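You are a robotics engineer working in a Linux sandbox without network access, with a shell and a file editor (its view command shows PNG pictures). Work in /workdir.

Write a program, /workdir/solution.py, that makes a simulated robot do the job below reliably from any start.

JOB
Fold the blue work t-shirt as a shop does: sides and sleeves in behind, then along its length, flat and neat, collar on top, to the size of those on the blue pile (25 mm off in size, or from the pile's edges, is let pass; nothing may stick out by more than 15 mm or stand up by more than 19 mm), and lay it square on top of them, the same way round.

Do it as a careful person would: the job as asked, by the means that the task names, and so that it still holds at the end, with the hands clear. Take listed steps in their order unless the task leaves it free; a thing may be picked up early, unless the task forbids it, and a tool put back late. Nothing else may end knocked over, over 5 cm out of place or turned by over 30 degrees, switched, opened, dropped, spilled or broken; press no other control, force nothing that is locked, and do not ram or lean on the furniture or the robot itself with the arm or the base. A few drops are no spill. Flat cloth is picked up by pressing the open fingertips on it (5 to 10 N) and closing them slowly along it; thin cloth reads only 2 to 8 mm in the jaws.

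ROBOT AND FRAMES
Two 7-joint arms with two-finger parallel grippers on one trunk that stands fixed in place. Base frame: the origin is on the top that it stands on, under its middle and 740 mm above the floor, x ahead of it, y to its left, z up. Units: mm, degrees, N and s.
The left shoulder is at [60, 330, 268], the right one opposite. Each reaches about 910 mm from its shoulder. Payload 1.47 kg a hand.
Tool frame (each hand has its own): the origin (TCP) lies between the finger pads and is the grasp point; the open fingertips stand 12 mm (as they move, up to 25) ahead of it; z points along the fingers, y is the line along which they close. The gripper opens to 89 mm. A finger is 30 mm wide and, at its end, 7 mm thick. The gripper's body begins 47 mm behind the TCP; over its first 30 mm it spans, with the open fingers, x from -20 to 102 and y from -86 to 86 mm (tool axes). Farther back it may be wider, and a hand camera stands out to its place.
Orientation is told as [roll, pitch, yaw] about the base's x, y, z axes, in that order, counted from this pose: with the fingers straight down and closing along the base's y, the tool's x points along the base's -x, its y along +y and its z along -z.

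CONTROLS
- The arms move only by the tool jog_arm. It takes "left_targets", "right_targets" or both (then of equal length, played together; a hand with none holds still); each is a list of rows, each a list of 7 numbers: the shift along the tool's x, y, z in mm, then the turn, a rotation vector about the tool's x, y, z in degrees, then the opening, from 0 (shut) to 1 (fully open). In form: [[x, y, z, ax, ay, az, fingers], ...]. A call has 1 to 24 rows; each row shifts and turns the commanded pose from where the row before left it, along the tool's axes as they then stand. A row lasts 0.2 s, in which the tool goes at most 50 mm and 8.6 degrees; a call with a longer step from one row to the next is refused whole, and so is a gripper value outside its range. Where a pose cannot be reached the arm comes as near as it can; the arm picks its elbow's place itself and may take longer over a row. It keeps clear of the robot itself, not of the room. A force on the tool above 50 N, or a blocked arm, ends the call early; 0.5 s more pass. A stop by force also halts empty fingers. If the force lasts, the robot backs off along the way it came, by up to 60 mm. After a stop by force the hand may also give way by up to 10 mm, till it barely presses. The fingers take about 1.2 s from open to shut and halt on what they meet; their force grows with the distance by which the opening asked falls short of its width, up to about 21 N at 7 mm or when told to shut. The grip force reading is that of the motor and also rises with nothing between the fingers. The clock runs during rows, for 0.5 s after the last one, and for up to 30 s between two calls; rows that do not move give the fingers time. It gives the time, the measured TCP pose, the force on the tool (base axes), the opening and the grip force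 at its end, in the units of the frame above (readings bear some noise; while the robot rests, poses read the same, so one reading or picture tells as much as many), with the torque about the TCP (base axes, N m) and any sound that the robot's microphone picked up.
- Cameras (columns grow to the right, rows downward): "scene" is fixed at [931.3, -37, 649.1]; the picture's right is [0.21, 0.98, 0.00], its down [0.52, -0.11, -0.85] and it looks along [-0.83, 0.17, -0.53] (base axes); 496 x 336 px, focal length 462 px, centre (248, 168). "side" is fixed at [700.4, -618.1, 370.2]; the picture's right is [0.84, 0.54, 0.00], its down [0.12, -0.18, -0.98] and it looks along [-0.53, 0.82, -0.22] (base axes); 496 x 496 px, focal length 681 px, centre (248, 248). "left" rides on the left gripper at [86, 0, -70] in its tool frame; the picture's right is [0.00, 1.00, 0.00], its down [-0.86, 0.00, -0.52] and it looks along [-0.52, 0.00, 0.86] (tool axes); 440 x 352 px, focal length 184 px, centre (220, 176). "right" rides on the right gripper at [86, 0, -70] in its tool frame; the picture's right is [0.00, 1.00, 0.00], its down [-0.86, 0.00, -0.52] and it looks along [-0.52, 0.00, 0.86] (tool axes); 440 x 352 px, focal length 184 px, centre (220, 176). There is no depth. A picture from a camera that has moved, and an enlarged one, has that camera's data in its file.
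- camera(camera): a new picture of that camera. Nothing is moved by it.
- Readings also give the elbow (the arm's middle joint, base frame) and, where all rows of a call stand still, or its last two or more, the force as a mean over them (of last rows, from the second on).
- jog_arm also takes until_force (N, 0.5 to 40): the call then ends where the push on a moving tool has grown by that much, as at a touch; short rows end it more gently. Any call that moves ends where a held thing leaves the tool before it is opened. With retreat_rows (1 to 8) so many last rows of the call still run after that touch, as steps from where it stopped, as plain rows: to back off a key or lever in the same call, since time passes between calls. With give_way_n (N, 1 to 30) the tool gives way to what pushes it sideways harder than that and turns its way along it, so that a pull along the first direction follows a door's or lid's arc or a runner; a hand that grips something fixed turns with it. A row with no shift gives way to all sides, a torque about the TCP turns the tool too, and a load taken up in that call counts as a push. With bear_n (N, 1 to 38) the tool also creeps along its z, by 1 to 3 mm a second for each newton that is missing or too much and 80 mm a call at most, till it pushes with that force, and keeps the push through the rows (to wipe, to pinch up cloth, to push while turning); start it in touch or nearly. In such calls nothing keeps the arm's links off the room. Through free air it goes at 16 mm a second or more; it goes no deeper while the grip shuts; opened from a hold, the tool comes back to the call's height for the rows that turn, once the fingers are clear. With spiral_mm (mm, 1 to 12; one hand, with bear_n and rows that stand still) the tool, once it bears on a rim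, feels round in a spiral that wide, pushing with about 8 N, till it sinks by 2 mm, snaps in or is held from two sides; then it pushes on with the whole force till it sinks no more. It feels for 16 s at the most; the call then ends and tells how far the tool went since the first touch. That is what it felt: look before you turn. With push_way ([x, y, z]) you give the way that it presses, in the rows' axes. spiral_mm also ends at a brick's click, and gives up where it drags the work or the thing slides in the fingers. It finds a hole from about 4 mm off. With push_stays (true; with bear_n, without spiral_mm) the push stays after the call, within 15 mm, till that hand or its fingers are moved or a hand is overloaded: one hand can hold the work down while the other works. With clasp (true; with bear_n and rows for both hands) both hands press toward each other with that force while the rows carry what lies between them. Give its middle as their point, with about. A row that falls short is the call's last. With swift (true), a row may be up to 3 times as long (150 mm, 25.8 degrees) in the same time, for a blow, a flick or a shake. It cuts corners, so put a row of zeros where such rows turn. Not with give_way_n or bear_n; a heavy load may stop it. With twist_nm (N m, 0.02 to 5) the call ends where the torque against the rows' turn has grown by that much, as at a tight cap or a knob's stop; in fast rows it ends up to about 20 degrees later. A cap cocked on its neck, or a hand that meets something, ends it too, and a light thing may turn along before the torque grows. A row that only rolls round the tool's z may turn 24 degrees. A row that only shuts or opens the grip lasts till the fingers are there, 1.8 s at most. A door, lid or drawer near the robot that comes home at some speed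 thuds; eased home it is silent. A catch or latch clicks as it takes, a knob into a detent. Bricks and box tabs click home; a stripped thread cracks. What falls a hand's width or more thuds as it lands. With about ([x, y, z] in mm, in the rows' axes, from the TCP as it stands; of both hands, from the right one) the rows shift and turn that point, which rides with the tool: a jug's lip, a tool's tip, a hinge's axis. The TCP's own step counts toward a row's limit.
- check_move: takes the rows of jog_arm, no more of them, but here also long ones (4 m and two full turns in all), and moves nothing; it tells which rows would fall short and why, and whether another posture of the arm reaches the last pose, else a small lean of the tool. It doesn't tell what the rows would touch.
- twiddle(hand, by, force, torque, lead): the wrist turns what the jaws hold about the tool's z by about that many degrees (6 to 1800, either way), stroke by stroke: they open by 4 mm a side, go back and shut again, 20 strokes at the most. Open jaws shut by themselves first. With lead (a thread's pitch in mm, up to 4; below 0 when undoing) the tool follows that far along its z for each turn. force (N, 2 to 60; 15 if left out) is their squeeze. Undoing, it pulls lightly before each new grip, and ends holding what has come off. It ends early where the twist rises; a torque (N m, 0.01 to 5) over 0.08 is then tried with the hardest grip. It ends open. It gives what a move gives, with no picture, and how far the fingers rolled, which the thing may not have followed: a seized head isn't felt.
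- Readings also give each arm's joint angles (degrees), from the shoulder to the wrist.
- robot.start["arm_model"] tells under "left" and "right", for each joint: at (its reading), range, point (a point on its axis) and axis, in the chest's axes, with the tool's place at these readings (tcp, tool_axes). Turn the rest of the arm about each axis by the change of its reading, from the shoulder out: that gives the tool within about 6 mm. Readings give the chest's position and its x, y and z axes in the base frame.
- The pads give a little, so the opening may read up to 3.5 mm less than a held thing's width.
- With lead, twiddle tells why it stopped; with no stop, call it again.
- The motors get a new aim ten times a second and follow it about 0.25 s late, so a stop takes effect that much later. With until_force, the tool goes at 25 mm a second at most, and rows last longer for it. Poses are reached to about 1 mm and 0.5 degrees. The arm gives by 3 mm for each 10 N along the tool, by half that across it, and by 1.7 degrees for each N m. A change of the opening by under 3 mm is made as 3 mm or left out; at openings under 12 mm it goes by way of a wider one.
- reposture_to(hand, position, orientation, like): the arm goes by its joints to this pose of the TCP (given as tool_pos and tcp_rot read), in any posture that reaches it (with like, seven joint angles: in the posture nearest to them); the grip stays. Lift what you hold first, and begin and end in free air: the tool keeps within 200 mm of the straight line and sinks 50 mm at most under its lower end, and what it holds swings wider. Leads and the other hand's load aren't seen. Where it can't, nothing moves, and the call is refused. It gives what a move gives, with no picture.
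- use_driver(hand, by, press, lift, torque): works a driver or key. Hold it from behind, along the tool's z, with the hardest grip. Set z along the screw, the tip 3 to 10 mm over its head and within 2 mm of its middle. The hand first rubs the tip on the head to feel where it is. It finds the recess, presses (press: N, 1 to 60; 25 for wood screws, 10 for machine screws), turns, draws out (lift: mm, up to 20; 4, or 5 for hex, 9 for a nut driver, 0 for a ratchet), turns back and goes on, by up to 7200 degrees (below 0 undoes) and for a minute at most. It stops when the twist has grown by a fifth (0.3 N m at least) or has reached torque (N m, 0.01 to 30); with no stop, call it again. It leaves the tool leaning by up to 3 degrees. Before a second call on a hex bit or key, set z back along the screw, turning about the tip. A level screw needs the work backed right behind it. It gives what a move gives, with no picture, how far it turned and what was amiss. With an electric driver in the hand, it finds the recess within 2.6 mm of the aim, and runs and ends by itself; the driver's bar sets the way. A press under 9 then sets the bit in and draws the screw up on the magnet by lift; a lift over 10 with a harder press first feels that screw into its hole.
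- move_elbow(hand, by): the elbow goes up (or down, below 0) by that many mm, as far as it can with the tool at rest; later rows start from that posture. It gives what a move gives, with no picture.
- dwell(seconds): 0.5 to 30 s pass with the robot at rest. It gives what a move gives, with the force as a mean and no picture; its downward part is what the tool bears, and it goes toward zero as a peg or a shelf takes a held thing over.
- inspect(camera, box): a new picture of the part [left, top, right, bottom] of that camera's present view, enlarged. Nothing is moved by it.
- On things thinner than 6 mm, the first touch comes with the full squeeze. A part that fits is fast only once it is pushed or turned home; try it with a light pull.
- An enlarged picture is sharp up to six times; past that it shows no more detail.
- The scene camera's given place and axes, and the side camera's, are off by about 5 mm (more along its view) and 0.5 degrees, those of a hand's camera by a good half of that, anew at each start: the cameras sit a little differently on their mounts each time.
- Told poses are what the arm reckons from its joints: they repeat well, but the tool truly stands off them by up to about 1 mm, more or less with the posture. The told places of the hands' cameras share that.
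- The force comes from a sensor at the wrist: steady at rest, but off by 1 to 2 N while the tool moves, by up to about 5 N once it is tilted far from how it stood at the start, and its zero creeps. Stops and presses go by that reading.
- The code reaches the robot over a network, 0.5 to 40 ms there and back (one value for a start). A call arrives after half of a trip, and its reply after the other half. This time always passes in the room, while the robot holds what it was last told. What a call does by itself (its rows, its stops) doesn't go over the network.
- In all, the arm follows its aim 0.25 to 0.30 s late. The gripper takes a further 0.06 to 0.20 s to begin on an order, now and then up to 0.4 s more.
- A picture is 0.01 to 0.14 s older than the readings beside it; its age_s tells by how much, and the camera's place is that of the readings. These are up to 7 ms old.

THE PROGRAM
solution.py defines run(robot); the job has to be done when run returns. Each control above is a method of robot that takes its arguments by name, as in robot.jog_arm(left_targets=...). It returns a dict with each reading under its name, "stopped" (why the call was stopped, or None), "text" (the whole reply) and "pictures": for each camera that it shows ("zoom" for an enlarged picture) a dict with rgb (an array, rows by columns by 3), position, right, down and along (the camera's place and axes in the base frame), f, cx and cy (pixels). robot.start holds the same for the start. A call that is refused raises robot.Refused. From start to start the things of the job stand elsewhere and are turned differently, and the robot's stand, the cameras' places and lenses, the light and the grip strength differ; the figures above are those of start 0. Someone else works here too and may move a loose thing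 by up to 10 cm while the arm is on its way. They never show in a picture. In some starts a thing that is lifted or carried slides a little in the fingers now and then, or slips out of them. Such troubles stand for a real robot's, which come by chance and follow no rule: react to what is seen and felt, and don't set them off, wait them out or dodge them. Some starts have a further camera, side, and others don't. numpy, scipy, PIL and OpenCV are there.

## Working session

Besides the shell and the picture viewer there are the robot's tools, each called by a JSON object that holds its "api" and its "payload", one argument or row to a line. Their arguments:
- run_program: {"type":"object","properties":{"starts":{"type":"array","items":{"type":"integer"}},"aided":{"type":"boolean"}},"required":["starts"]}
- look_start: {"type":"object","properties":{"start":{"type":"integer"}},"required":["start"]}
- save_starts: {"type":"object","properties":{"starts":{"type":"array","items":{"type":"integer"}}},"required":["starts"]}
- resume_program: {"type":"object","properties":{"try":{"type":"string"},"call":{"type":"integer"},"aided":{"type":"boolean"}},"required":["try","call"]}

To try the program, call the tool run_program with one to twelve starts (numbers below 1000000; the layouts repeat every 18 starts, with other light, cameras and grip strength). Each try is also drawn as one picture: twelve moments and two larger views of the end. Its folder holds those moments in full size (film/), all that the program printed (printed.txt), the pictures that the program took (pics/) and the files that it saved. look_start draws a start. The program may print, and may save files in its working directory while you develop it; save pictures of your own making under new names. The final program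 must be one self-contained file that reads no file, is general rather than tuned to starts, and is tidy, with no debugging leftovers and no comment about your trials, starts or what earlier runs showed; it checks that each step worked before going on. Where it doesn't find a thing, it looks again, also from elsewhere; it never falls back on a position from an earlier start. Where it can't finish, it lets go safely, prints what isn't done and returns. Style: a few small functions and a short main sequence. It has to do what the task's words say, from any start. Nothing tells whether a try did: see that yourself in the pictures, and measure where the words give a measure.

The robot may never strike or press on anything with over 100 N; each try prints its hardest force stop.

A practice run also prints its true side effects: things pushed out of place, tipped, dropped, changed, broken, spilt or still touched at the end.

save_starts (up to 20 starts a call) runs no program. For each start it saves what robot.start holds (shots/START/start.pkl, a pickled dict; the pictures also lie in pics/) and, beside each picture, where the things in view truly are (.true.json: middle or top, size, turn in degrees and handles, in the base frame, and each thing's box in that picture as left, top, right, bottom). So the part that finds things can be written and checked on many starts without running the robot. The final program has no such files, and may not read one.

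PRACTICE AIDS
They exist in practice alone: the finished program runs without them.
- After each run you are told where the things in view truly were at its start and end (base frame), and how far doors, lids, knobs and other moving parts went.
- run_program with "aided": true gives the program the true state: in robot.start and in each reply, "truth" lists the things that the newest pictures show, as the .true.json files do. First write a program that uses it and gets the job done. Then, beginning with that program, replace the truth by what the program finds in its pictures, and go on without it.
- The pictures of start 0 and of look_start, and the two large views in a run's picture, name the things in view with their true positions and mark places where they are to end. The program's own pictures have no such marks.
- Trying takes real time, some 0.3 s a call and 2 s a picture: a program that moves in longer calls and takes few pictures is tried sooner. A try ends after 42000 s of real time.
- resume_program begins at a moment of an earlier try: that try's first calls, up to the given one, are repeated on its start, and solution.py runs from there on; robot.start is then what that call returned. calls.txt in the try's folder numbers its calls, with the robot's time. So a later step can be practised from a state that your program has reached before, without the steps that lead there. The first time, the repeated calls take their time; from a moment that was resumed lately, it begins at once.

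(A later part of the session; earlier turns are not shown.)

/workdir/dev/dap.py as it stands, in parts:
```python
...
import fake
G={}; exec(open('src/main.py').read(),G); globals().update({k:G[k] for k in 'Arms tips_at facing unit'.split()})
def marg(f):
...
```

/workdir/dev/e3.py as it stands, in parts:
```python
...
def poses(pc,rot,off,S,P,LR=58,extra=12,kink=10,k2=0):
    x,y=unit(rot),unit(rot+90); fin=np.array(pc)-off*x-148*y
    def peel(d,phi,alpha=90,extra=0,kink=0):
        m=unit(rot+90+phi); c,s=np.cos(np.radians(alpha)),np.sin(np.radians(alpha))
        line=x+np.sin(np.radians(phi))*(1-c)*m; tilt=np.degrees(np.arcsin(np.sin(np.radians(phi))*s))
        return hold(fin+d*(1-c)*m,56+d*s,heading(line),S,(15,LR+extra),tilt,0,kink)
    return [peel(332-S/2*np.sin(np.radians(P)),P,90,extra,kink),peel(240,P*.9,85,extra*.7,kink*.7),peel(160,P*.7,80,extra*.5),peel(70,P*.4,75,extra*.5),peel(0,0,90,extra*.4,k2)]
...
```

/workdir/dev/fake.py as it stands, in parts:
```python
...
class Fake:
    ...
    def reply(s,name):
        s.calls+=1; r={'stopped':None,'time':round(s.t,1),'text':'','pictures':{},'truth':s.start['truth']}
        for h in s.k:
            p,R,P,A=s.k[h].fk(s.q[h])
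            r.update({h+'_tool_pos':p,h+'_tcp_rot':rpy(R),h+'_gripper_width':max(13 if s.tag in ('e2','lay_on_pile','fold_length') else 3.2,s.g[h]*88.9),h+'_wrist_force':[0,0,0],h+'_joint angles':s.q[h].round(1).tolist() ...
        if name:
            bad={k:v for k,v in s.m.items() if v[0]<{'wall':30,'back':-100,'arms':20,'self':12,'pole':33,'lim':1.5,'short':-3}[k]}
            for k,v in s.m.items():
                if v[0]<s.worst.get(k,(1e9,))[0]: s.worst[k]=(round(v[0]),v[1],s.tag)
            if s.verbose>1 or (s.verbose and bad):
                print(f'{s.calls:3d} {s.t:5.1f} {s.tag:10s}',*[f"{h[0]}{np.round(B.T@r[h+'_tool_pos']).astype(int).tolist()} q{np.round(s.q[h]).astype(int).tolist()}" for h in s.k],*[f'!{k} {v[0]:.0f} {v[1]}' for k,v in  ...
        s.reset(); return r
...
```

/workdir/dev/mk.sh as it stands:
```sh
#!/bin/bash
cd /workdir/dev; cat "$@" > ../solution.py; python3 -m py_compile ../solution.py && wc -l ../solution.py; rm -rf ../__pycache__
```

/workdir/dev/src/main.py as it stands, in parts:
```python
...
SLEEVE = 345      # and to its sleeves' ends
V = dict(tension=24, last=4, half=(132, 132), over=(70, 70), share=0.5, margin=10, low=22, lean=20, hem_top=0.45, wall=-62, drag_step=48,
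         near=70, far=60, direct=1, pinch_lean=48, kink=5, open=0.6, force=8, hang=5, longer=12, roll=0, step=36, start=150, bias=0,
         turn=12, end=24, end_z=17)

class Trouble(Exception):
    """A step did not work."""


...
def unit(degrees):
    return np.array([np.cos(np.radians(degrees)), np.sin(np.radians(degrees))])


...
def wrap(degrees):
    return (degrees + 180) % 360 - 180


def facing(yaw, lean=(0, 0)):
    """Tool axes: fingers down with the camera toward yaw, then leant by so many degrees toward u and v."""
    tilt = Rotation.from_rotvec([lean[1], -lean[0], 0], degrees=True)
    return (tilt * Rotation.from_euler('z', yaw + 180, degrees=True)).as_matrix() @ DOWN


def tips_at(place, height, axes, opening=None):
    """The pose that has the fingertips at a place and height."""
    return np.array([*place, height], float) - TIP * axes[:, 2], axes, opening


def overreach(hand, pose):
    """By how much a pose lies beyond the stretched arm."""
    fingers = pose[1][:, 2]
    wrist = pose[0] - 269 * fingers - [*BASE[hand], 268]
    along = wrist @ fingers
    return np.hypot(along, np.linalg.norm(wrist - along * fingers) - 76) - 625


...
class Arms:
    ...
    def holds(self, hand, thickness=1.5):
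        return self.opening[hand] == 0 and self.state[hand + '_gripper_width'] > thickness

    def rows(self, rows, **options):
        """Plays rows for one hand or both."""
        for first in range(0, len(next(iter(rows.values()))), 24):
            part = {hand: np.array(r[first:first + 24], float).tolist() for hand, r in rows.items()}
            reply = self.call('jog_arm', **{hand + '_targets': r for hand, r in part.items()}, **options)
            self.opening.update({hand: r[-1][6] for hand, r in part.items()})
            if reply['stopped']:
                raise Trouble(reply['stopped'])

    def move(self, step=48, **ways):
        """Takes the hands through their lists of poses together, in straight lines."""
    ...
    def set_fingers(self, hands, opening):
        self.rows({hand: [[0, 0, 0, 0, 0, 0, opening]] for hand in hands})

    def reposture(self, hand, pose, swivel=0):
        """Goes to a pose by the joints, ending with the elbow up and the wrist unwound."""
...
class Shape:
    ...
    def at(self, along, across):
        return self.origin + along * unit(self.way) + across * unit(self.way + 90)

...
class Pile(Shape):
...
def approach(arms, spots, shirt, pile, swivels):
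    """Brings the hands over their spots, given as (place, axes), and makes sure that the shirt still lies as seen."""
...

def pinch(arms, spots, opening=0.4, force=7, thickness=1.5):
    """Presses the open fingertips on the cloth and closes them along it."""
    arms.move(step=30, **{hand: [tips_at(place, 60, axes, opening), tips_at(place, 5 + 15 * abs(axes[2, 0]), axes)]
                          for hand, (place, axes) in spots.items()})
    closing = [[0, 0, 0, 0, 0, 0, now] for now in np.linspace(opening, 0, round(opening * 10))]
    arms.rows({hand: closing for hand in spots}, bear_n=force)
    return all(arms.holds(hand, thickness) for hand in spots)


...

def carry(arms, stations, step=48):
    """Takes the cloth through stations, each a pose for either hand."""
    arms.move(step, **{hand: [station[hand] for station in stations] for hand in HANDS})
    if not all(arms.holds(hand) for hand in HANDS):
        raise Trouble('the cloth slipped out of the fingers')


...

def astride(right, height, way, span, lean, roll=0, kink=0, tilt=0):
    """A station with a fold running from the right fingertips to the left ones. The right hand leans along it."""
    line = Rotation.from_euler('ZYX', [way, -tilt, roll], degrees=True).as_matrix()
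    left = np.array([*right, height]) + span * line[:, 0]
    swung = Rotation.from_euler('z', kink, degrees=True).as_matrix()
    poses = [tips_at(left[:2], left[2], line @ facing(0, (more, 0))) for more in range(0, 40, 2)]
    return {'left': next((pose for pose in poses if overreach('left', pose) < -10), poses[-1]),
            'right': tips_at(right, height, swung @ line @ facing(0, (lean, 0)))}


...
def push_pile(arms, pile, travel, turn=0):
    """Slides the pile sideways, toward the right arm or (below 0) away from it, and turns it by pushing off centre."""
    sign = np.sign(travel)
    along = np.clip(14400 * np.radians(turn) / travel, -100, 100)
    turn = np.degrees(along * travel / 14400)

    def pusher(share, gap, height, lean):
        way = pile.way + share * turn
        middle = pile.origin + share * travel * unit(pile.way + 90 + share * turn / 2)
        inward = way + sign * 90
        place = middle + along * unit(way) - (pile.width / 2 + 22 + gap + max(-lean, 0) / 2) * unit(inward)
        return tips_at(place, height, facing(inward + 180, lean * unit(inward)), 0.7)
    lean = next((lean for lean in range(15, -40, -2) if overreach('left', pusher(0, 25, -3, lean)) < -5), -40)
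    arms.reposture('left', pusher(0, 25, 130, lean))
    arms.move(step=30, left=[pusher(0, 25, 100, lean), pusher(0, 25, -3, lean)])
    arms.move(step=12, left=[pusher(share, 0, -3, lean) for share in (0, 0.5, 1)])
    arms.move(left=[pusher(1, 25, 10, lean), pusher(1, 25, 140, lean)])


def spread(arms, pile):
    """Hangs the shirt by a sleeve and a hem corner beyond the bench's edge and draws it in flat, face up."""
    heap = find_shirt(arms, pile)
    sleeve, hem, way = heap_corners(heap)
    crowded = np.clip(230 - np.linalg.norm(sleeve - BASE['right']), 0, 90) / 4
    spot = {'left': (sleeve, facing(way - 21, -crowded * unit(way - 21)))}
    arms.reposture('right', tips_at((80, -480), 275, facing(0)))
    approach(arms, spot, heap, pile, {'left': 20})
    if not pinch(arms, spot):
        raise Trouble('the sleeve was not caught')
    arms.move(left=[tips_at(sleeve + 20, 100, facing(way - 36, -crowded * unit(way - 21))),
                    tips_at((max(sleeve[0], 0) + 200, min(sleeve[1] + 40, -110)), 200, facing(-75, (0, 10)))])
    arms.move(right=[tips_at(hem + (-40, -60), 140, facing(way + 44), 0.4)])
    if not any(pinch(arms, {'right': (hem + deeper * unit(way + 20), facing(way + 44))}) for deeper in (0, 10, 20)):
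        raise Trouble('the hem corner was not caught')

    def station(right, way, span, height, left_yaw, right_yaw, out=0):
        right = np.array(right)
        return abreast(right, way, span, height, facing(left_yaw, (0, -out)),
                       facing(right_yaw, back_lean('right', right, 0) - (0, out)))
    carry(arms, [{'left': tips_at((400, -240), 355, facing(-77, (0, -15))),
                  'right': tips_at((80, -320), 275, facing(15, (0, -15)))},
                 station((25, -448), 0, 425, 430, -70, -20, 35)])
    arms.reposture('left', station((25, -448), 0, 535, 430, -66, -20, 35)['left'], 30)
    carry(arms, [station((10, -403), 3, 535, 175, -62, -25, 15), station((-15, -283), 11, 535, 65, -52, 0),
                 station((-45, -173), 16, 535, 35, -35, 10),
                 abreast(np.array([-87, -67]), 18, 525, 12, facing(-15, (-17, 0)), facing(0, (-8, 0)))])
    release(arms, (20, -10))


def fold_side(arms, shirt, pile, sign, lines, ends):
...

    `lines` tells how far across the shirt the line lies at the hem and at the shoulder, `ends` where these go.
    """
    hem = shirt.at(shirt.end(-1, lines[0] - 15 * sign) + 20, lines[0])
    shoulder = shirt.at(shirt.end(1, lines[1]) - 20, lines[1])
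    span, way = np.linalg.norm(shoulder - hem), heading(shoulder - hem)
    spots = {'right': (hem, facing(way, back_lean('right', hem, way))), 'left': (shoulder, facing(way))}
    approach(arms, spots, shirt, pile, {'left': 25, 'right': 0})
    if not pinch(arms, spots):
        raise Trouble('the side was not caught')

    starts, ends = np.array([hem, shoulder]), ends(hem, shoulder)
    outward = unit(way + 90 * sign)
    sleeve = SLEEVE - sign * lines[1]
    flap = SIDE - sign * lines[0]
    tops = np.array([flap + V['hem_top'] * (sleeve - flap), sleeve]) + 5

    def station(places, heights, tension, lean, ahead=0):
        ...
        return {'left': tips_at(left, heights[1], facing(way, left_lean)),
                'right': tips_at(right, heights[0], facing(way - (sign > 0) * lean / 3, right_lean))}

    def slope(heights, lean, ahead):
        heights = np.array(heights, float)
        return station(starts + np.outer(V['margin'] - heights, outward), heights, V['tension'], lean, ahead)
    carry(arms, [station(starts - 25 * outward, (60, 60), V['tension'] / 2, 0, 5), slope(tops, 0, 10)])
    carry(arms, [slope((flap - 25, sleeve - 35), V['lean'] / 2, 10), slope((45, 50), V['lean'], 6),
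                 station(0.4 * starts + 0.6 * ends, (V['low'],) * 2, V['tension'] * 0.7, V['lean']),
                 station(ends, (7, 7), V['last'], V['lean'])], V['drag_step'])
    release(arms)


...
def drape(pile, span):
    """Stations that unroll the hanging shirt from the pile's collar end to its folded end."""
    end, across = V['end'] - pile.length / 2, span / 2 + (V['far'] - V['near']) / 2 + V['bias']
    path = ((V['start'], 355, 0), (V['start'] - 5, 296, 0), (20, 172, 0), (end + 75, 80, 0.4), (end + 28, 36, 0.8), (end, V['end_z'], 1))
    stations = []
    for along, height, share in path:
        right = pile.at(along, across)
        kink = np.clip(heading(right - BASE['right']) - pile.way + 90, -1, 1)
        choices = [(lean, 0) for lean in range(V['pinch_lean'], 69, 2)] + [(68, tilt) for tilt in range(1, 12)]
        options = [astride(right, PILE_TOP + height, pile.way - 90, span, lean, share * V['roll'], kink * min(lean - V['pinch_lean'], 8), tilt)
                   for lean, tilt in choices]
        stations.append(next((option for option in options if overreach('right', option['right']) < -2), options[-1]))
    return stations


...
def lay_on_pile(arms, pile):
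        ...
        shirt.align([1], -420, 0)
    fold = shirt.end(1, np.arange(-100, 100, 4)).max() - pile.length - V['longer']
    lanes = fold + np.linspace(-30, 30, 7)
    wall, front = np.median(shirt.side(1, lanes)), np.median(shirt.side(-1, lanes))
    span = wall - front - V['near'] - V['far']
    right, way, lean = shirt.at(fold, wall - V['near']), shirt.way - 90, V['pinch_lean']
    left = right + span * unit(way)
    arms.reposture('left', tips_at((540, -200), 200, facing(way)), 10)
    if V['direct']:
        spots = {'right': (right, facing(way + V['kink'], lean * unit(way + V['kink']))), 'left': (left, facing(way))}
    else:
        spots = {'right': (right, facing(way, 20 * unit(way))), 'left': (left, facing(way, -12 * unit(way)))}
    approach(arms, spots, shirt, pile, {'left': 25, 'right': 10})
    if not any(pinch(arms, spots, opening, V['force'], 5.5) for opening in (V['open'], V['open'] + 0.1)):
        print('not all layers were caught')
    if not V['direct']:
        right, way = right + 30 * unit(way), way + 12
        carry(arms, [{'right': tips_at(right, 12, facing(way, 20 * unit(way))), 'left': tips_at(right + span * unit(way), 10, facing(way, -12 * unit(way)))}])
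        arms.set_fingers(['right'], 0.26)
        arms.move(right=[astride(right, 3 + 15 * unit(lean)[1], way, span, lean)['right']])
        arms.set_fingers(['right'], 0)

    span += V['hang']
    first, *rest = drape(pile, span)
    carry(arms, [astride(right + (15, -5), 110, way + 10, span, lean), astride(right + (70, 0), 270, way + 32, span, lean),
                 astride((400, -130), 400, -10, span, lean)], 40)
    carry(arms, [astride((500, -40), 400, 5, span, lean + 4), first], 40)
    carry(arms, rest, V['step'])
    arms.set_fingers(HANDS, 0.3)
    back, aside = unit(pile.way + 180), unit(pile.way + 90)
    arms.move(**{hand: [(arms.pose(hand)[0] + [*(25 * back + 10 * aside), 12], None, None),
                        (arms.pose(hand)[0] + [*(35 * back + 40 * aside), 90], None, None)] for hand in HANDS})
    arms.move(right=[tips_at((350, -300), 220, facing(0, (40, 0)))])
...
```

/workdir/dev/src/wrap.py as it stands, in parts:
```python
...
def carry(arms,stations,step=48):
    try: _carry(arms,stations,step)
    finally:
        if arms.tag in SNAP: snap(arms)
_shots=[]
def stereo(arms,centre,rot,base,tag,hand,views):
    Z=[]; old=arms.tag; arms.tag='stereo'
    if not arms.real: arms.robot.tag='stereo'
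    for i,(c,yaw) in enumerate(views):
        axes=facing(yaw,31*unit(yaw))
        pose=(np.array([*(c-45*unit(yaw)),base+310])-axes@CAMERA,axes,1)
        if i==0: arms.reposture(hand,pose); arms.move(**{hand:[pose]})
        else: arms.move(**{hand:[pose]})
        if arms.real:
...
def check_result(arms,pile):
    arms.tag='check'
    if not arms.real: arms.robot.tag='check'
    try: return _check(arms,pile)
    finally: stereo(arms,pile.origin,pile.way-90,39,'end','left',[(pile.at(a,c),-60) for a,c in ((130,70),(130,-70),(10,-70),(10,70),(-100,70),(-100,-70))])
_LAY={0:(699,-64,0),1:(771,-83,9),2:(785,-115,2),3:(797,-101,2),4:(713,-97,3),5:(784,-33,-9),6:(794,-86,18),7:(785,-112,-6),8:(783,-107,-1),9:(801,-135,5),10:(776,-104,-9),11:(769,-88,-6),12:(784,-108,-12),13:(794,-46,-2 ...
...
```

```bash
cd /workdir/dev; cp src/main.py src/main_021.py; python3 - <<'E'
s=open('src/main.py').read()
def rep(a,b):
    global s
    assert a in s,a
    s=s.replace(a,b)
a=s.index("V = dict("); b=s.index("class Trouble")
s=s[:a]+"""V = dict(tension=45, last=4, half=(138, 132), over=(70, 70), share=0.3, margin=10, low=20, lean=20, hem_top=0.45, wall=-62, drag_step=48,
         rise=40, back=5, side_open=0.45, side_force=9,
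         near=66, far=62, pinch_lean=48, kink=14, open=0.7, force=9, hang=5, longer=24, step=36, start=150, bias=8,
         turn=12, end=22, end_z=17)


"""+s[b:]
a=s.index("def pinch("); b=s.index("def carry(")
s=s[:a]+'''def pinch(arms, spots, opening, layers, force=9):
    """Presses the open fingertips on the cloth and closes them along it, wider if they miss some of the layers."""
    for wider in (opening, opening + 0.1, opening + 0.2):
        arms.move(step=30, **{hand: [tips_at(place, 60, axes, wider), tips_at(place, 5 + 15 * abs(axes[2, 0]), axes)]
                              for hand, (place, axes) in spots.items()})
        closing = [[0, 0, 0, 0, 0, 0, now] for now in np.linspace(wider, 0, round(wider * 10))]
        arms.rows({hand: closing for hand in spots}, bear_n=force)
        spots = {hand: spot for hand, spot in spots.items() if not arms.holds(hand, 1.6 * layers + 0.1)}
        if not spots:
            return True
        if wider < opening + 0.15:
            arms.set_fingers(spots, 0.25)
    return all(arms.holds(hand) for hand in spots)


'''+s[b:]
rep("if not pinch(arms, spot):","if not pinch(arms, spot, 0.4, 2, 7):")
rep("facing(way + 44))}) for deeper","facing(way + 44))}, 0.4, 2, 7) for deeper")
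rep("    if not pinch(arms, spots):\n","    if not pinch(arms, spots, V['side_open'], 2, V['side_force']):\n")
rep("""    def slope(heights, lean, ahead):
        heights = np.array(heights, float)
        return station(starts + np.outer(V['margin'] - heights, outward), heights, V['tension'], lean, ahead)
    carry(arms, [station(starts - 25 * outward, (60, 60), V['tension'] / 2, 0, 5), slope(tops, 0, 10)])""","""    def slope(heights, lean, ahead, rise=0):
        heights = np.array(heights, float)
        return station(starts + np.outer(V['margin'] - heights, outward), heights + rise, V['tension'], lean, ahead)
    carry(arms, [station(starts - 25 * outward, (60, 60), V['tension'] / 2, 0, 5), slope(tops + 10, 0, 10, V['rise'] - 10)])""")
rep("""                 station(0.4 * starts + 0.6 * ends, (V['low'],) * 2, V['tension'] * 0.7, V['lean']),
                 station(ends, (7, 7), V['last'], V['lean'])], V['drag_step'])""","""                 station(ends, (V['low'],) * 2, V['tension'], V['lean']),
                 station(ends - V['back'] * outward, (7, 7), V['last'], V['lean'])], V['drag_step'])""")
rep("""    line = Rotation.from_euler('ZYX', [way, -tilt, roll], degrees=True).as_matrix()""","""    line = Rotation.from_euler('ZY', [way, -tilt], degrees=True).as_matrix()""")
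rep("def astride(right, height, way, span, lean, roll=0, kink=0, tilt=0):","def astride(right, height, way, span, lean, kink=0, tilt=0):")
rep("'right': tips_at(right, height, swung @","'right': tips_at(right, height + 12 * unit(lean)[1], swung @")
rep("lean, share * V['roll'], kink *","lean, kink *")
a=s.index("    if V['direct']:"); b=s.index("    span += V['hang']")
s=s[:a]+"""    spots = {'right': (right, facing(way + V['kink'], lean * unit(way + V['kink']))), 'left': (left, facing(way))}
    approach(arms, spots, shirt, pile, {'left': 25, 'right': 25})
    if not pinch(arms, spots, V['open'], 4, V['force']):
        raise Trouble('the strip was not caught')

"""+s[b:]
rep("astride(right + (15, -5), 110, way + 10, span, lean), astride(right + (70, 0), 270, way + 32, span, lean),","astride(right + (10, -5), 100, way + 8, span, lean, V['kink'] - 4), astride(right + (70, -5), 260, way + 32, span, lean, 5),")
# pusher
rep("return tips_at(place, height, facing(inward + 180, lean * unit(inward)), 0.7)","return tips_at(place, height + 15 * abs(unit(lean)[1]), facing(inward + 180, lean * unit(inward)), 0.7)")
rep("overreach('left', pusher(0, 25, -3, lean))","overreach('left', pusher(0, 25, 0, lean))")
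rep("pusher(0, 25, 100, lean), pusher(0, 25, -3, lean)]","pusher(0, 25, 100, lean), pusher(0, 25, 0, lean)]")
rep("pusher(share, 0, -3, lean)","pusher(share, 0, 0, lean)")
rep("""            if reply['stopped']:
                raise Trouble(reply['stopped'])

    def move(""","""            if reply['stopped']:
                raise Trouble(reply['stopped'])

    def move(""")
open('src/main.py','w').write(s)
w=open('src/wrap.py').read()
w=w.replace("""    finally: stereo(arms,pile.origin,pile.way-90,39,'end','left',[(pile.at(a,c),-60) for a,c in ((130,70),(130,-70),(10,-70),(10,70),(-100,70),(-100,-70))])""","""    finally:
        views=[(pile.at(a,c),-60) for a,c in ((130,70),(130,-70),(10,-70),(10,70),(-100,70),(-100,-70))]
        stereo(arms,pile.origin,pile.way-90,39,'end','left',views)
        if V.get('press'):
            arms.tag='press'; ax=facing(pile.way-180)
            arms.reposture('left',tips_at(pile.at(90,90),160,ax))
            for a,c in ((90,90),(90,0),(90,-90),(40,-90),(40,0),(40,90)):
                arms.move(left=[tips_at(pile.at(a,c),105,ax,.5),tips_at(pile.at(a,c),60,ax,.5)])
                arms.rows({'left':[[0,0,0,0,0,0,.5]]*3},bear_n=V['press'])
                arms.move(left=[tips_at(pile.at(a,c),105,ax,.5)])
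            stereo(arms,pile.origin,pile.way-90,39,'prs','left',views)""")
open('src/wrap.py','w').write(w)
E
cat > src/var.py <<'E'
SNAP=['lay_on_pile']
VAR={0:dict(press=20),1:dict(tension=65,press=20),2:dict(rise=65,near=55,far=50),3:dict(tension=30,rise=65),4:dict(tension=65,rise=20,press=35),
     6:dict(hem_top=1.0,hang=15),7:dict(over=(45,45),share=.2,near=78,far=72),8:dict(over=(90,90),hang=15,step=20),9:dict(back=0,start=190),14:dict(low=35,step=48),
     15:dict(lean=5,side_open=.55,open=.6),12:dict(tension=85,rise=50)}
E
./mk.sh src/main.py src/wrap.py src/var.py; python3 fake2.py 0 0 1 2 3 4 6 7 8 9 12 14 15 2>&1 | grep -v over
```

```text
726 ../solution.py
start 0
261 {'wall': (76, 'elb', 'spread'), 'back': (-40, 'up', 'fold_wall_side'), 'self': (35, 'r wri-col', 'fold_front_side'), 'pole': (30, 'r wri', 'lay_on_pile'), 'lim': (2, 'r J4', 'fold_front_side'), 'short': (0, 'left', 'stereo'), 'arms': (53, 'Lbody-Rcol', 'spread')}
start 1
259 {'wall': (76, 'elb', 'spread'), 'back': (-40, 'up', 'fold_wall_side'), 'arms': (20, 'Lbody-Rf2', 'spread'), 'self': (35, 'r wri-col', 'fold_front_side'), 'pole': (30, 'r wri', 'lay_on_pile'), 'lim': (2, 'r J4', 'fold_front_side'), 'short': (0, 'left', 'push_pile')}
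start 2
218 {'wall': (74, 'up', 'spread'), 'back': (-40, 'up', 'fold_wall_side'), 'arms': (24, 'Lbody-Rf2', 'spread'), 'self': (35, 'r wri-col', 'fold_front_side'), 'pole': (27, 'r wri', 'lay_on_pile'), 'lim': (2, 'r J4', 'fold_front_side'), 'short': (0, 'left', 'push_pile')}
start 3
218 {'wall': (55, 'up', 'spread'), 'back': (-40, 'up', 'fold_wall_side'), 'arms': (41, 'Lfing-Rcam', 'spread'), 'self': (35, 'r wri-col', 'fold_front_side'), 'pole': (29, 'r wri', 'lay_on_pile'), 'lim': (2, 'r J4', 'fold_front_side'), 'short': (0, 'left', 'push_pile')}
start 4
260 {'wall': (61, 'up', 'spread'), 'back': (-40, 'up', 'fold_wall_side'), 'arms': (31, 'Lbody-Rf2', 'spread'), 'self': (35, 'r wri-col', 'fold_front_side'), 'pole': (26, 'l wri', 'spread'), 'lim': (2, 'r J4', 'fold_front_side'), 'short': (0, 'left', 'stereo')}
start 6
219 {'wall': (61, 'up', 'spread'), 'back': (-52, 'up', 'fold_wall_side'), 'arms': (31, 'Lbody-Rf2', 'spread'), 'self': (35, 'r wri-col', 'fold_front_side'), 'pole': (30, 'r wri', 'lay_on_pile'), 'lim': (2, 'r J4', 'fold_front_side'), 'short': (0, 'left', 'push_pile')}
start 7
218 {'wall': (67, 'up', 'spread'), 'back': (-37, 'up', 'fold_front_side'), 'arms': (48, 'Lbody-Rf2', 'spread'), 'self': (34, 'r wri-col', 'fold_front_side'), 'pole': (32, 'r body', 'spread'), 'lim': (2, 'r J4', 'fold_front_side'), 'short': (0, 'left', 'push_pile')}
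start 8
221 {'wall': (66, 'up', 'spread'), 'back': (-44, 'up', 'fold_wall_side'), 'arms': (48, 'Lbody-Rf2', 'spread'), 'self': (34, 'r wri-col', 'fold_front_side'), 'pole': (30, 'r wri', 'lay_on_pile'), 'lim': (2, 'r J4', 'fold_front_side'), 'short': (0, 'left', 'push_pile')}
start 9
218 {'wall': (74, 'elb', 'stereo'), 'back': (-40, 'up', 'fold_wall_side'), 'self': (36, 'r wri-col', 'fold_wall_side'), 'pole': (29, 'r wri', 'lay_on_pile'), 'lim': (2, 'r J4', 'fold_wall_side'), 'short': (0, 'left', 'push_pile'), 'arms': (40, 'Lbody-Rf2', 'spread')}
start 12
229 {'wall': (61, 'up', 'spread'), 'back': (-40, 'up', 'fold_wall_side'), 'arms': (26, 'Lbody-Rf2', 'spread'), 'self': (35, 'r wri-col', 'fold_front_side'), 'pole': (29, 'r wri', 'lay_on_pile'), 'lim': (2, 'r J4', 'fold_front_side'), 'short': (0, 'left', 'push_pile')}
start 14
217 {'wall': (76, 'elb', 'spread'), 'back': (-40, 'up', 'fold_wall_side'), 'arms': (31, 'Lbody-Rf2', 'spread'), 'self': (35, 'r wri-col', 'fold_front_side'), 'pole': (30, 'r wri', 'lay_on_pile'), 'lim': (2, 'r J4', 'fold_front_side'), 'short': (0, 'left', 'push_pile')}
start 15
220 {'wall': (73, 'up', 'spread'), 'back': (-40, 'up', 'fold_wall_side'), 'arms': (36, 'Lbody-Rf2', 'spread'), 'self': (34, 'r wri-col', 'fold_front_side'), 'pole': (30, 'r wri', 'lay_on_pile'), 'lim': (2, 'r J4', 'fold_front_side'), 'short': (0, 'left', 'push_pile')}
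```

```bash
cd /workdir/dev; python3 - <<'E'
s=open('src/main.py').read()
def rep(a,b):
    global s
    assert a in s,a
    s=s.replace(a,b)
a=s.index("    arms.move(step=30, left=[pusher(0, 25, 100"); b=s.index("def spread(")
s=s[:a]+"""    for step, poses in ((30, [pusher(0, 25, 100, lean), pusher(0, 25, 0, lean)]),
                        (12, [pusher(share, 0, 0, lean) for share in (0, 0.5, 1)]),
                        (30, [pusher(1, 25, 10, lean)]), (48, [pusher(1, 25, 140, lean)])):
        try:
            arms.move(step, left=poses)
        except Trouble as trouble:   # fingers that only push may be taken to have lost a hold
            if 'left the tool' not in str(trouble):
                raise
            arms.move(step, left=poses[-1:])


"""+s[b:]
open('src/main.py','w').write(s)
E
sed -i "s/else 3.2,s.g/else 4.0,s.g/" fake.py; ./mk.sh src/main.py src/wrap.py src/var.py; python3 fake2.py 0 0 12 2>&1 | grep -v over
```

```text
732 ../solution.py
start 0
214 {'wall': (76, 'elb', 'spread'), 'back': (-40, 'up', 'fold_wall_side'), 'self': (35, 'r wri-col', 'fold_front_side'), 'pole': (30, 'r wri', 'lay_on_pile'), 'lim': (2, 'r J4', 'fold_front_side'), 'short': (0, 'left', 'stereo'), 'arms': (53, 'Lbody-Rcol', 'spread')}
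start 12
182 {'wall': (61, 'up', 'spread'), 'back': (-40, 'up', 'fold_wall_side'), 'arms': (26, 'Lbody-Rf2', 'spread'), 'self': (35, 'r wri-col', 'fold_front_side'), 'pole': (29, 'r wri', 'lay_on_pile'), 'lim': (2, 'r J4', 'fold_front_side'), 'short': (0, 'left', 'push_pile')}
```

{"api": "run_program", "payload": {
  "starts": [0,1,2,3,4,6,7,8,9,12,14,15],
  "aided": true
}}

```text
start 0: the program ran to its end; ended at 262 s after 182 calls; force stops 0; side effects: none; picture: runs/022_start0/film.png
truly, at the start (base frame, mm): blue work t-shirt middle [260.0, -3.0, 17.0], its own corners (two of the hem, then the upper outer ends) [[237.0, -206.0, 2.0], [282.0, -28.0, 6.0], [282.0, -110.0, 1.0], [63.0, -201.0, 3.0]], the middle of its top edge [60.0, 14.0, 6.0], 29% lying open; folded blue t-shirt middle [540.0, 449.0, 29.0], turned 45.0 degrees; folded blue t-shirt middle [535.0, 451.0, 9.0], turned 42.0 degrees
truly, at the end (base frame, mm): blue work t-shirt middle [557.0, 439.0, 52.0], its own corners (two of the hem, then the upper outer ends) [[456.0, 497.0, 46.0], [545.0, 576.0, 47.0], [472.0, 418.0, 53.0], [466.0, 502.0, 41.0]], the middle of its top edge [450.0, 585.0, 43.0], 26% lying open; folded blue t-shirt middle [543.0, 450.0, 29.0], turned 45.0 degrees; folded blue t-shirt middle [542.0, 457.0, 9.0], turned 43.0 degrees
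over [2. 9. 6. 5.] (array([758.75055057, -61.3093413 ]), np.float64(-79.91077983936864))

start 1: the program ran to its end; ended at 252 s after 170 calls; force stops 0; side effects: none; picture: runs/022_start1/film.png
truly, at the start (base frame, mm): blue work t-shirt middle [319.0, 78.0, 17.0], its own corners (two of the hem, then the upper outer ends) [[328.0, -126.0, 2.0], [344.0, 57.0, 6.0], [358.0, -23.0, 1.0], [155.0, -148.0, 3.0]], the middle of its top edge [118.0, 64.0, 6.0], 29% lying open; folded blue t-shirt middle [604.0, 486.0, 29.0], turned 54.0 degrees; folded blue t-shirt middle [593.0, 478.0, 9.0], turned 51.0 degrees
truly, at the end (base frame, mm): blue work t-shirt middle [603.0, 489.0, 54.0], its own corners (two of the hem, then the upper outer ends) [[494.0, 504.0, 47.0], [584.0, 646.0, 42.0], [505.0, 483.0, 56.0], [532.0, 545.0, 45.0]], the middle of its top edge [487.0, 603.0, 41.0], 26% lying open; folded blue t-shirt middle [604.0, 486.0, 29.0], turned 54.0 degrees; folded blue t-shirt middle [593.0, 478.0, 9.0], turned 51.0 degrees
over [15. -7. -0. 10.] (array([788.4637685 , -43.97868054]), np.float64(-82.69069436062321))

start 2: the program ran to its end; ended at 242 s after 151 calls; force stops 0; side effects: none; picture: runs/022_start2/film.png
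truly, at the start (base frame, mm): blue work t-shirt middle [302.0, 102.0, 17.0], its own corners (two of the hem, then the upper outer ends) [[306.0, -102.0, 2.0], [327.0, 81.0, 6.0], [339.0, 0.0, 1.0], [133.0, -120.0, 3.0]], the middle of its top edge [102.0, 93.0, 6.0], 29% lying open; folded blue t-shirt middle [636.0, 474.0, 29.0], turned 47.0 degrees; folded blue t-shirt middle [628.0, 473.0, 9.0], turned 45.0 degrees
truly, at the end (base frame, mm): blue work t-shirt middle [651.0, 450.0, 51.0], its own corners (two of the hem, then the upper outer ends) [[534.0, 457.0, 53.0], [607.0, 613.0, 44.0], [557.0, 448.0, 58.0], [567.0, 527.0, 45.0]], the middle of its top edge [532.0, 594.0, 42.0], 28% lying open; folded blue t-shirt middle [639.0, 473.0, 29.0], turned 47.0 degrees; folded blue t-shirt middle [635.0, 477.0, 9.0], turned 43.0 degrees
over [-1. 30. 22.  0.] (array([ 756.49904704, -129.09078879]), np.float64(-76.57534395288619))

start 3: the program ran to its end; ended at 226 s after 145 calls; force stops 0; side effects: none; picture: runs/022_start3/film.png
truly, at the start (base frame, mm): blue work t-shirt middle [309.0, 124.0, 17.0], its own corners (two of the hem, then the upper outer ends) [[254.0, -73.0, 2.0], [326.0, 96.0, 6.0], [314.0, 15.0, 1.0], [83.0, -41.0, 3.0]], the middle of its top edge [113.0, 172.0, 6.0], 29% lying open
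truly, at the end (base frame, mm): blue work t-shirt middle [604.0, 479.0, 54.0], its own corners (two of the hem, then the upper outer ends) [[483.0, 433.0, 2.0], [570.0, 574.0, 47.0], [506.0, 540.0, 52.0], [540.0, 583.0, 44.0]], the middle of its top edge [495.0, 588.0, 44.0], 27% lying open; folded blue t-shirt middle [637.0, 492.0, 29.0], turned 47.0 degrees; folded blue t-shirt middle [632.0, 494.0, 9.0], turned 44.0 degrees
over [30.  8. 40. -1.] (None, 0)

start 4: the program ran to its end; ended at 256 s after 179 calls; force stops 0; side effects: none; picture: runs/022_start4/film.png
truly, at the start (base frame, mm): blue work t-shirt middle [275.0, 92.0, 17.0], its own corners (two of the hem, then the upper outer ends) [[248.0, -110.0, 2.0], [297.0, 67.0, 6.0], [296.0, -15.0, 1.0], [74.0, -101.0, 3.0]], the middle of its top edge [75.0, 114.0, 6.0], 29% lying open; folded blue t-shirt middle [573.0, 436.0, 29.0], turned 48.0 degrees; folded blue t-shirt middle [566.0, 434.0, 9.0], turned 45.0 degrees
truly, at the end (base frame, mm): blue work t-shirt middle [551.0, 465.0, 53.0], its own corners (two of the hem, then the upper outer ends) [[460.0, 500.0, 45.0], [562.0, 603.0, 43.0], [446.0, 497.0, 66.0], [518.0, 538.0, 40.0]], the middle of its top edge [472.0, 586.0, 41.0], 25% lying open; folded blue t-shirt middle [567.0, 440.0, 29.0], turned 48.0 degrees; folded blue t-shirt middle [561.0, 440.0, 9.0], turned 46.0 degrees
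over [ 27. -11.   1.  17.] (array([774.64877479,  -8.00617782]), np.float64(-84.32289561394902))

start 6: the program ran to its end; ended at 230 s after 145 calls; force stops 0; side effects: none; picture: runs/022_start6/film.png
truly, at the start (base frame, mm): blue work t-shirt middle [298.0, 120.0, 17.0], its own corners (two of the hem, then the upper outer ends) [[286.0, -84.0, 2.0], [321.0, 96.0, 6.0], [327.0, 15.0, 1.0], [112.0, -89.0, 3.0]], the middle of its top edge [97.0, 126.0, 6.0], 29% lying open; folded blue t-shirt middle [622.0, 501.0, 29.0], turned 63.0 degrees
truly, at the end (base frame, mm): blue work t-shirt middle [639.0, 469.0, 54.0], its own corners (two of the hem, then the upper outer ends) [[522.0, 438.0, 48.0], [610.0, 615.0, 73.0], [564.0, 444.0, 56.0], [557.0, 538.0, 40.0]], the middle of its top edge [483.0, 578.0, 41.0], 28% lying open; folded blue t-shirt middle [625.0, 494.0, 29.0], turned 62.0 degrees; folded blue t-shirt middle [626.0, 500.0, 9.0], turned 60.0 degrees
over [ 7. 30. 28. -2.] (array([744.09096079, -96.5116044 ]), np.float64(-79.91843678367167))

start 7: the program ran to its end; ended at 230 s after 145 calls; force stops 0; side effects: none; picture: runs/022_start7/film.png
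truly, at the start (base frame, mm): blue work t-shirt middle [322.0, 77.0, 17.0], its own corners (two of the hem, then the upper outer ends) [[290.0, -124.0, 2.0], [343.0, 52.0, 6.0], [340.0, -30.0, 1.0], [116.0, -112.0, 3.0]], the middle of its top edge [123.0, 103.0, 6.0], 29% lying open; folded blue t-shirt middle [634.0, 476.0, 29.0], turned 39.0 degrees; folded blue t-shirt middle [632.0, 480.0, 9.0], turned 37.0 degrees
truly, at the end (base frame, mm): blue work t-shirt middle [643.0, 459.0, 54.0], its own corners (two of the hem, then the upper outer ends) [[525.0, 496.0, 56.0], [649.0, 621.0, 43.0], [608.0, 512.0, 66.0], [583.0, 571.0, 51.0]], the middle of its top edge [569.0, 612.0, 41.0], 27% lying open; folded blue t-shirt middle [635.0, 472.0, 29.0], turned 40.0 degrees; folded blue t-shirt middle [633.0, 478.0, 9.0], turned 36.0 degrees
over [ 0. 12. 23.  2.] (array([ 758.2956239 , -108.94391585]), np.float64(-86.57804495008011))

start 8: the program ran to its end; ended at 234 s after 143 calls; force stops 0; side effects: none; picture: runs/022_start8/film.png
truly, at the start (base frame, mm): blue work t-shirt middle [328.0, 87.0, 17.0], its own corners (two of the hem, then the upper outer ends) [[296.0, -115.0, 2.0], [349.0, 61.0, 6.0], [346.0, -21.0, 1.0], [123.0, -102.0, 3.0]], the middle of its top edge [129.0, 113.0, 6.0], 29% lying open; folded blue t-shirt middle [630.0, 478.0, 29.0], turned 44.0 degrees; folded blue t-shirt middle [625.0, 481.0, 9.0], turned 41.0 degrees
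truly, at the end (base frame, mm): blue work t-shirt middle [648.0, 482.0, 54.0], its own corners (two of the hem, then the upper outer ends) [[550.0, 542.0, 43.0], [622.0, 635.0, 42.0], [574.0, 458.0, 57.0], [558.0, 569.0, 40.0]], the middle of its top edge [575.0, 638.0, 41.0], 26% lying open; folded blue t-shirt middle [632.0, 475.0, 29.0], turned 44.0 degrees; folded blue t-shirt middle [629.0, 480.0, 9.0], turned 40.0 degrees
over [ 4.  2.  0. 17.] (array([778.97187819, -93.65418643]), np.float64(-85.35089565322113))

start 9: the program ran to its end; ended at 231 s after 145 calls; force stops 0; side effects: none; picture: runs/022_start9/film.png
truly, at the start (base frame, mm): blue work t-shirt middle [365.0, 66.0, 17.0], its own corners (two of the hem, then the upper outer ends) [[339.0, -137.0, 2.0], [386.0, 41.0, 6.0], [386.0, -41.0, 1.0], [165.0, -130.0, 3.0]], the middle of its top edge [164.0, 85.0, 6.0], 29% lying open; folded blue t-shirt middle [662.0, 471.0, 29.0], turned 50.0 degrees; folded blue t-shirt middle [653.0, 467.0, 9.0], turned 48.0 degrees
truly, at the end (base frame, mm): blue work t-shirt middle [672.0, 459.0, 53.0], its own corners (two of the hem, then the upper outer ends) [[537.0, 458.0, 47.0], [612.0, 610.0, 44.0], [569.0, 464.0, 49.0], [593.0, 520.0, 48.0]], the middle of its top edge [536.0, 605.0, 40.0], 28% lying open; folded blue t-shirt middle [662.0, 466.0, 29.0], turned 51.0 degrees; folded blue t-shirt middle [657.0, 468.0, 9.0], turned 47.0 degrees
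over [17. 22. 18. -1.] (array([ 763.54132392, -128.72672715]), np.float64(-72.0760343136979))

start 12: the program ran to its end; ended at 234 s after 152 calls; force stops 0; side effects: none; picture: runs/022_start12/film.png
truly, at the start (base frame, mm): blue work t-shirt middle [285.0, 129.0, 17.0], its own corners (two of the hem, then the upper outer ends) [[261.0, -74.0, 2.0], [306.0, 104.0, 6.0], [307.0, 22.0, 1.0], [88.0, -69.0, 3.0]], the middle of its top edge [84.0, 146.0, 6.0], 29% lying open
truly, at the end (base frame, mm): blue work t-shirt middle [639.0, 468.0, 52.0], its own corners (two of the hem, then the upper outer ends) [[533.0, 494.0, 50.0], [612.0, 592.0, 53.0], [542.0, 504.0, 60.0], [538.0, 537.0, 40.0]], the middle of its top edge [532.0, 633.0, 28.0], 30% lying open; folded blue t-shirt middle [638.0, 468.0, 29.0], turned 44.0 degrees; folded blue t-shirt middle [636.0, 473.0, 9.0], turned 41.0 degrees
over [21.  5. 14. 15.] (array([762.07545514, -90.22039277]), np.float64(-79.856016007872))

start 14: the program ran to its end; ended at 166 s after 109 calls; force stops 0; side effects: none; picture: runs/022_start14/film.png
truly, at the start (base frame, mm): blue work t-shirt middle [322.0, 87.0, 17.0], its own corners (two of the hem, then the upper outer ends) [[314.0, -117.0, 2.0], [345.0, 64.0, 6.0], [352.0, -17.0, 1.0], [140.0, -125.0, 3.0]], the middle of its top edge [121.0, 89.0, 6.0], 29% lying open; folded blue t-shirt middle [615.0, 482.0, 29.0], turned 47.0 degrees; folded blue t-shirt middle [608.0, 481.0, 9.0], turned 45.0 degrees
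truly, at the end (base frame, mm): blue work t-shirt middle [366.0, 41.0, 7.0], its own corners (two of the hem, then the upper outer ends) [[173.0, -204.0, 2.0], [170.0, -290.0, 2.0], [371.0, 197.0, 5.0], [543.0, 192.0, 1.0]], the middle of its top edge [598.0, 232.0, 2.0], 46% lying open; folded blue t-shirt middle [595.0, 450.0, 29.0], turned 59.0 degrees; folded blue t-shirt middle [588.0, 446.0, 9.0], turned 55.0 degrees
Not done: the shirt does not lie open

start 15: the program ran to its end; ended at 231 s after 145 calls; force stops 0; side effects: none; picture: runs/022_start15/film.png
truly, at the start (base frame, mm): blue work t-shirt middle [320.0, 94.0, 17.0], its own corners (two of the hem, then the upper outer ends) [[307.0, -110.0, 2.0], [343.0, 70.0, 6.0], [348.0, -12.0, 1.0], [133.0, -114.0, 3.0]], the middle of its top edge [119.0, 101.0, 6.0], 29% lying open; folded blue t-shirt middle [587.0, 511.0, 29.0], turned 46.0 degrees; folded blue t-shirt middle [581.0, 512.0, 9.0], turned 43.0 degrees
truly, at the end (base frame, mm): blue work t-shirt middle [594.0, 501.0, 55.0], its own corners (two of the hem, then the upper outer ends) [[441.0, 510.0, 47.0], [574.0, 646.0, 58.0], [507.0, 510.0, 58.0], [525.0, 575.0, 61.0]], the middle of its top edge [478.0, 634.0, 42.0], 27% lying open; folded blue t-shirt middle [591.0, 509.0, 29.0], turned 47.0 degrees; folded blue t-shirt middle [584.0, 510.0, 9.0], turned 43.0 degrees
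over [13. 17. 17. -3.] (array([771.3535185 , -45.59624251]), np.float64(-77.51231521066788))
```

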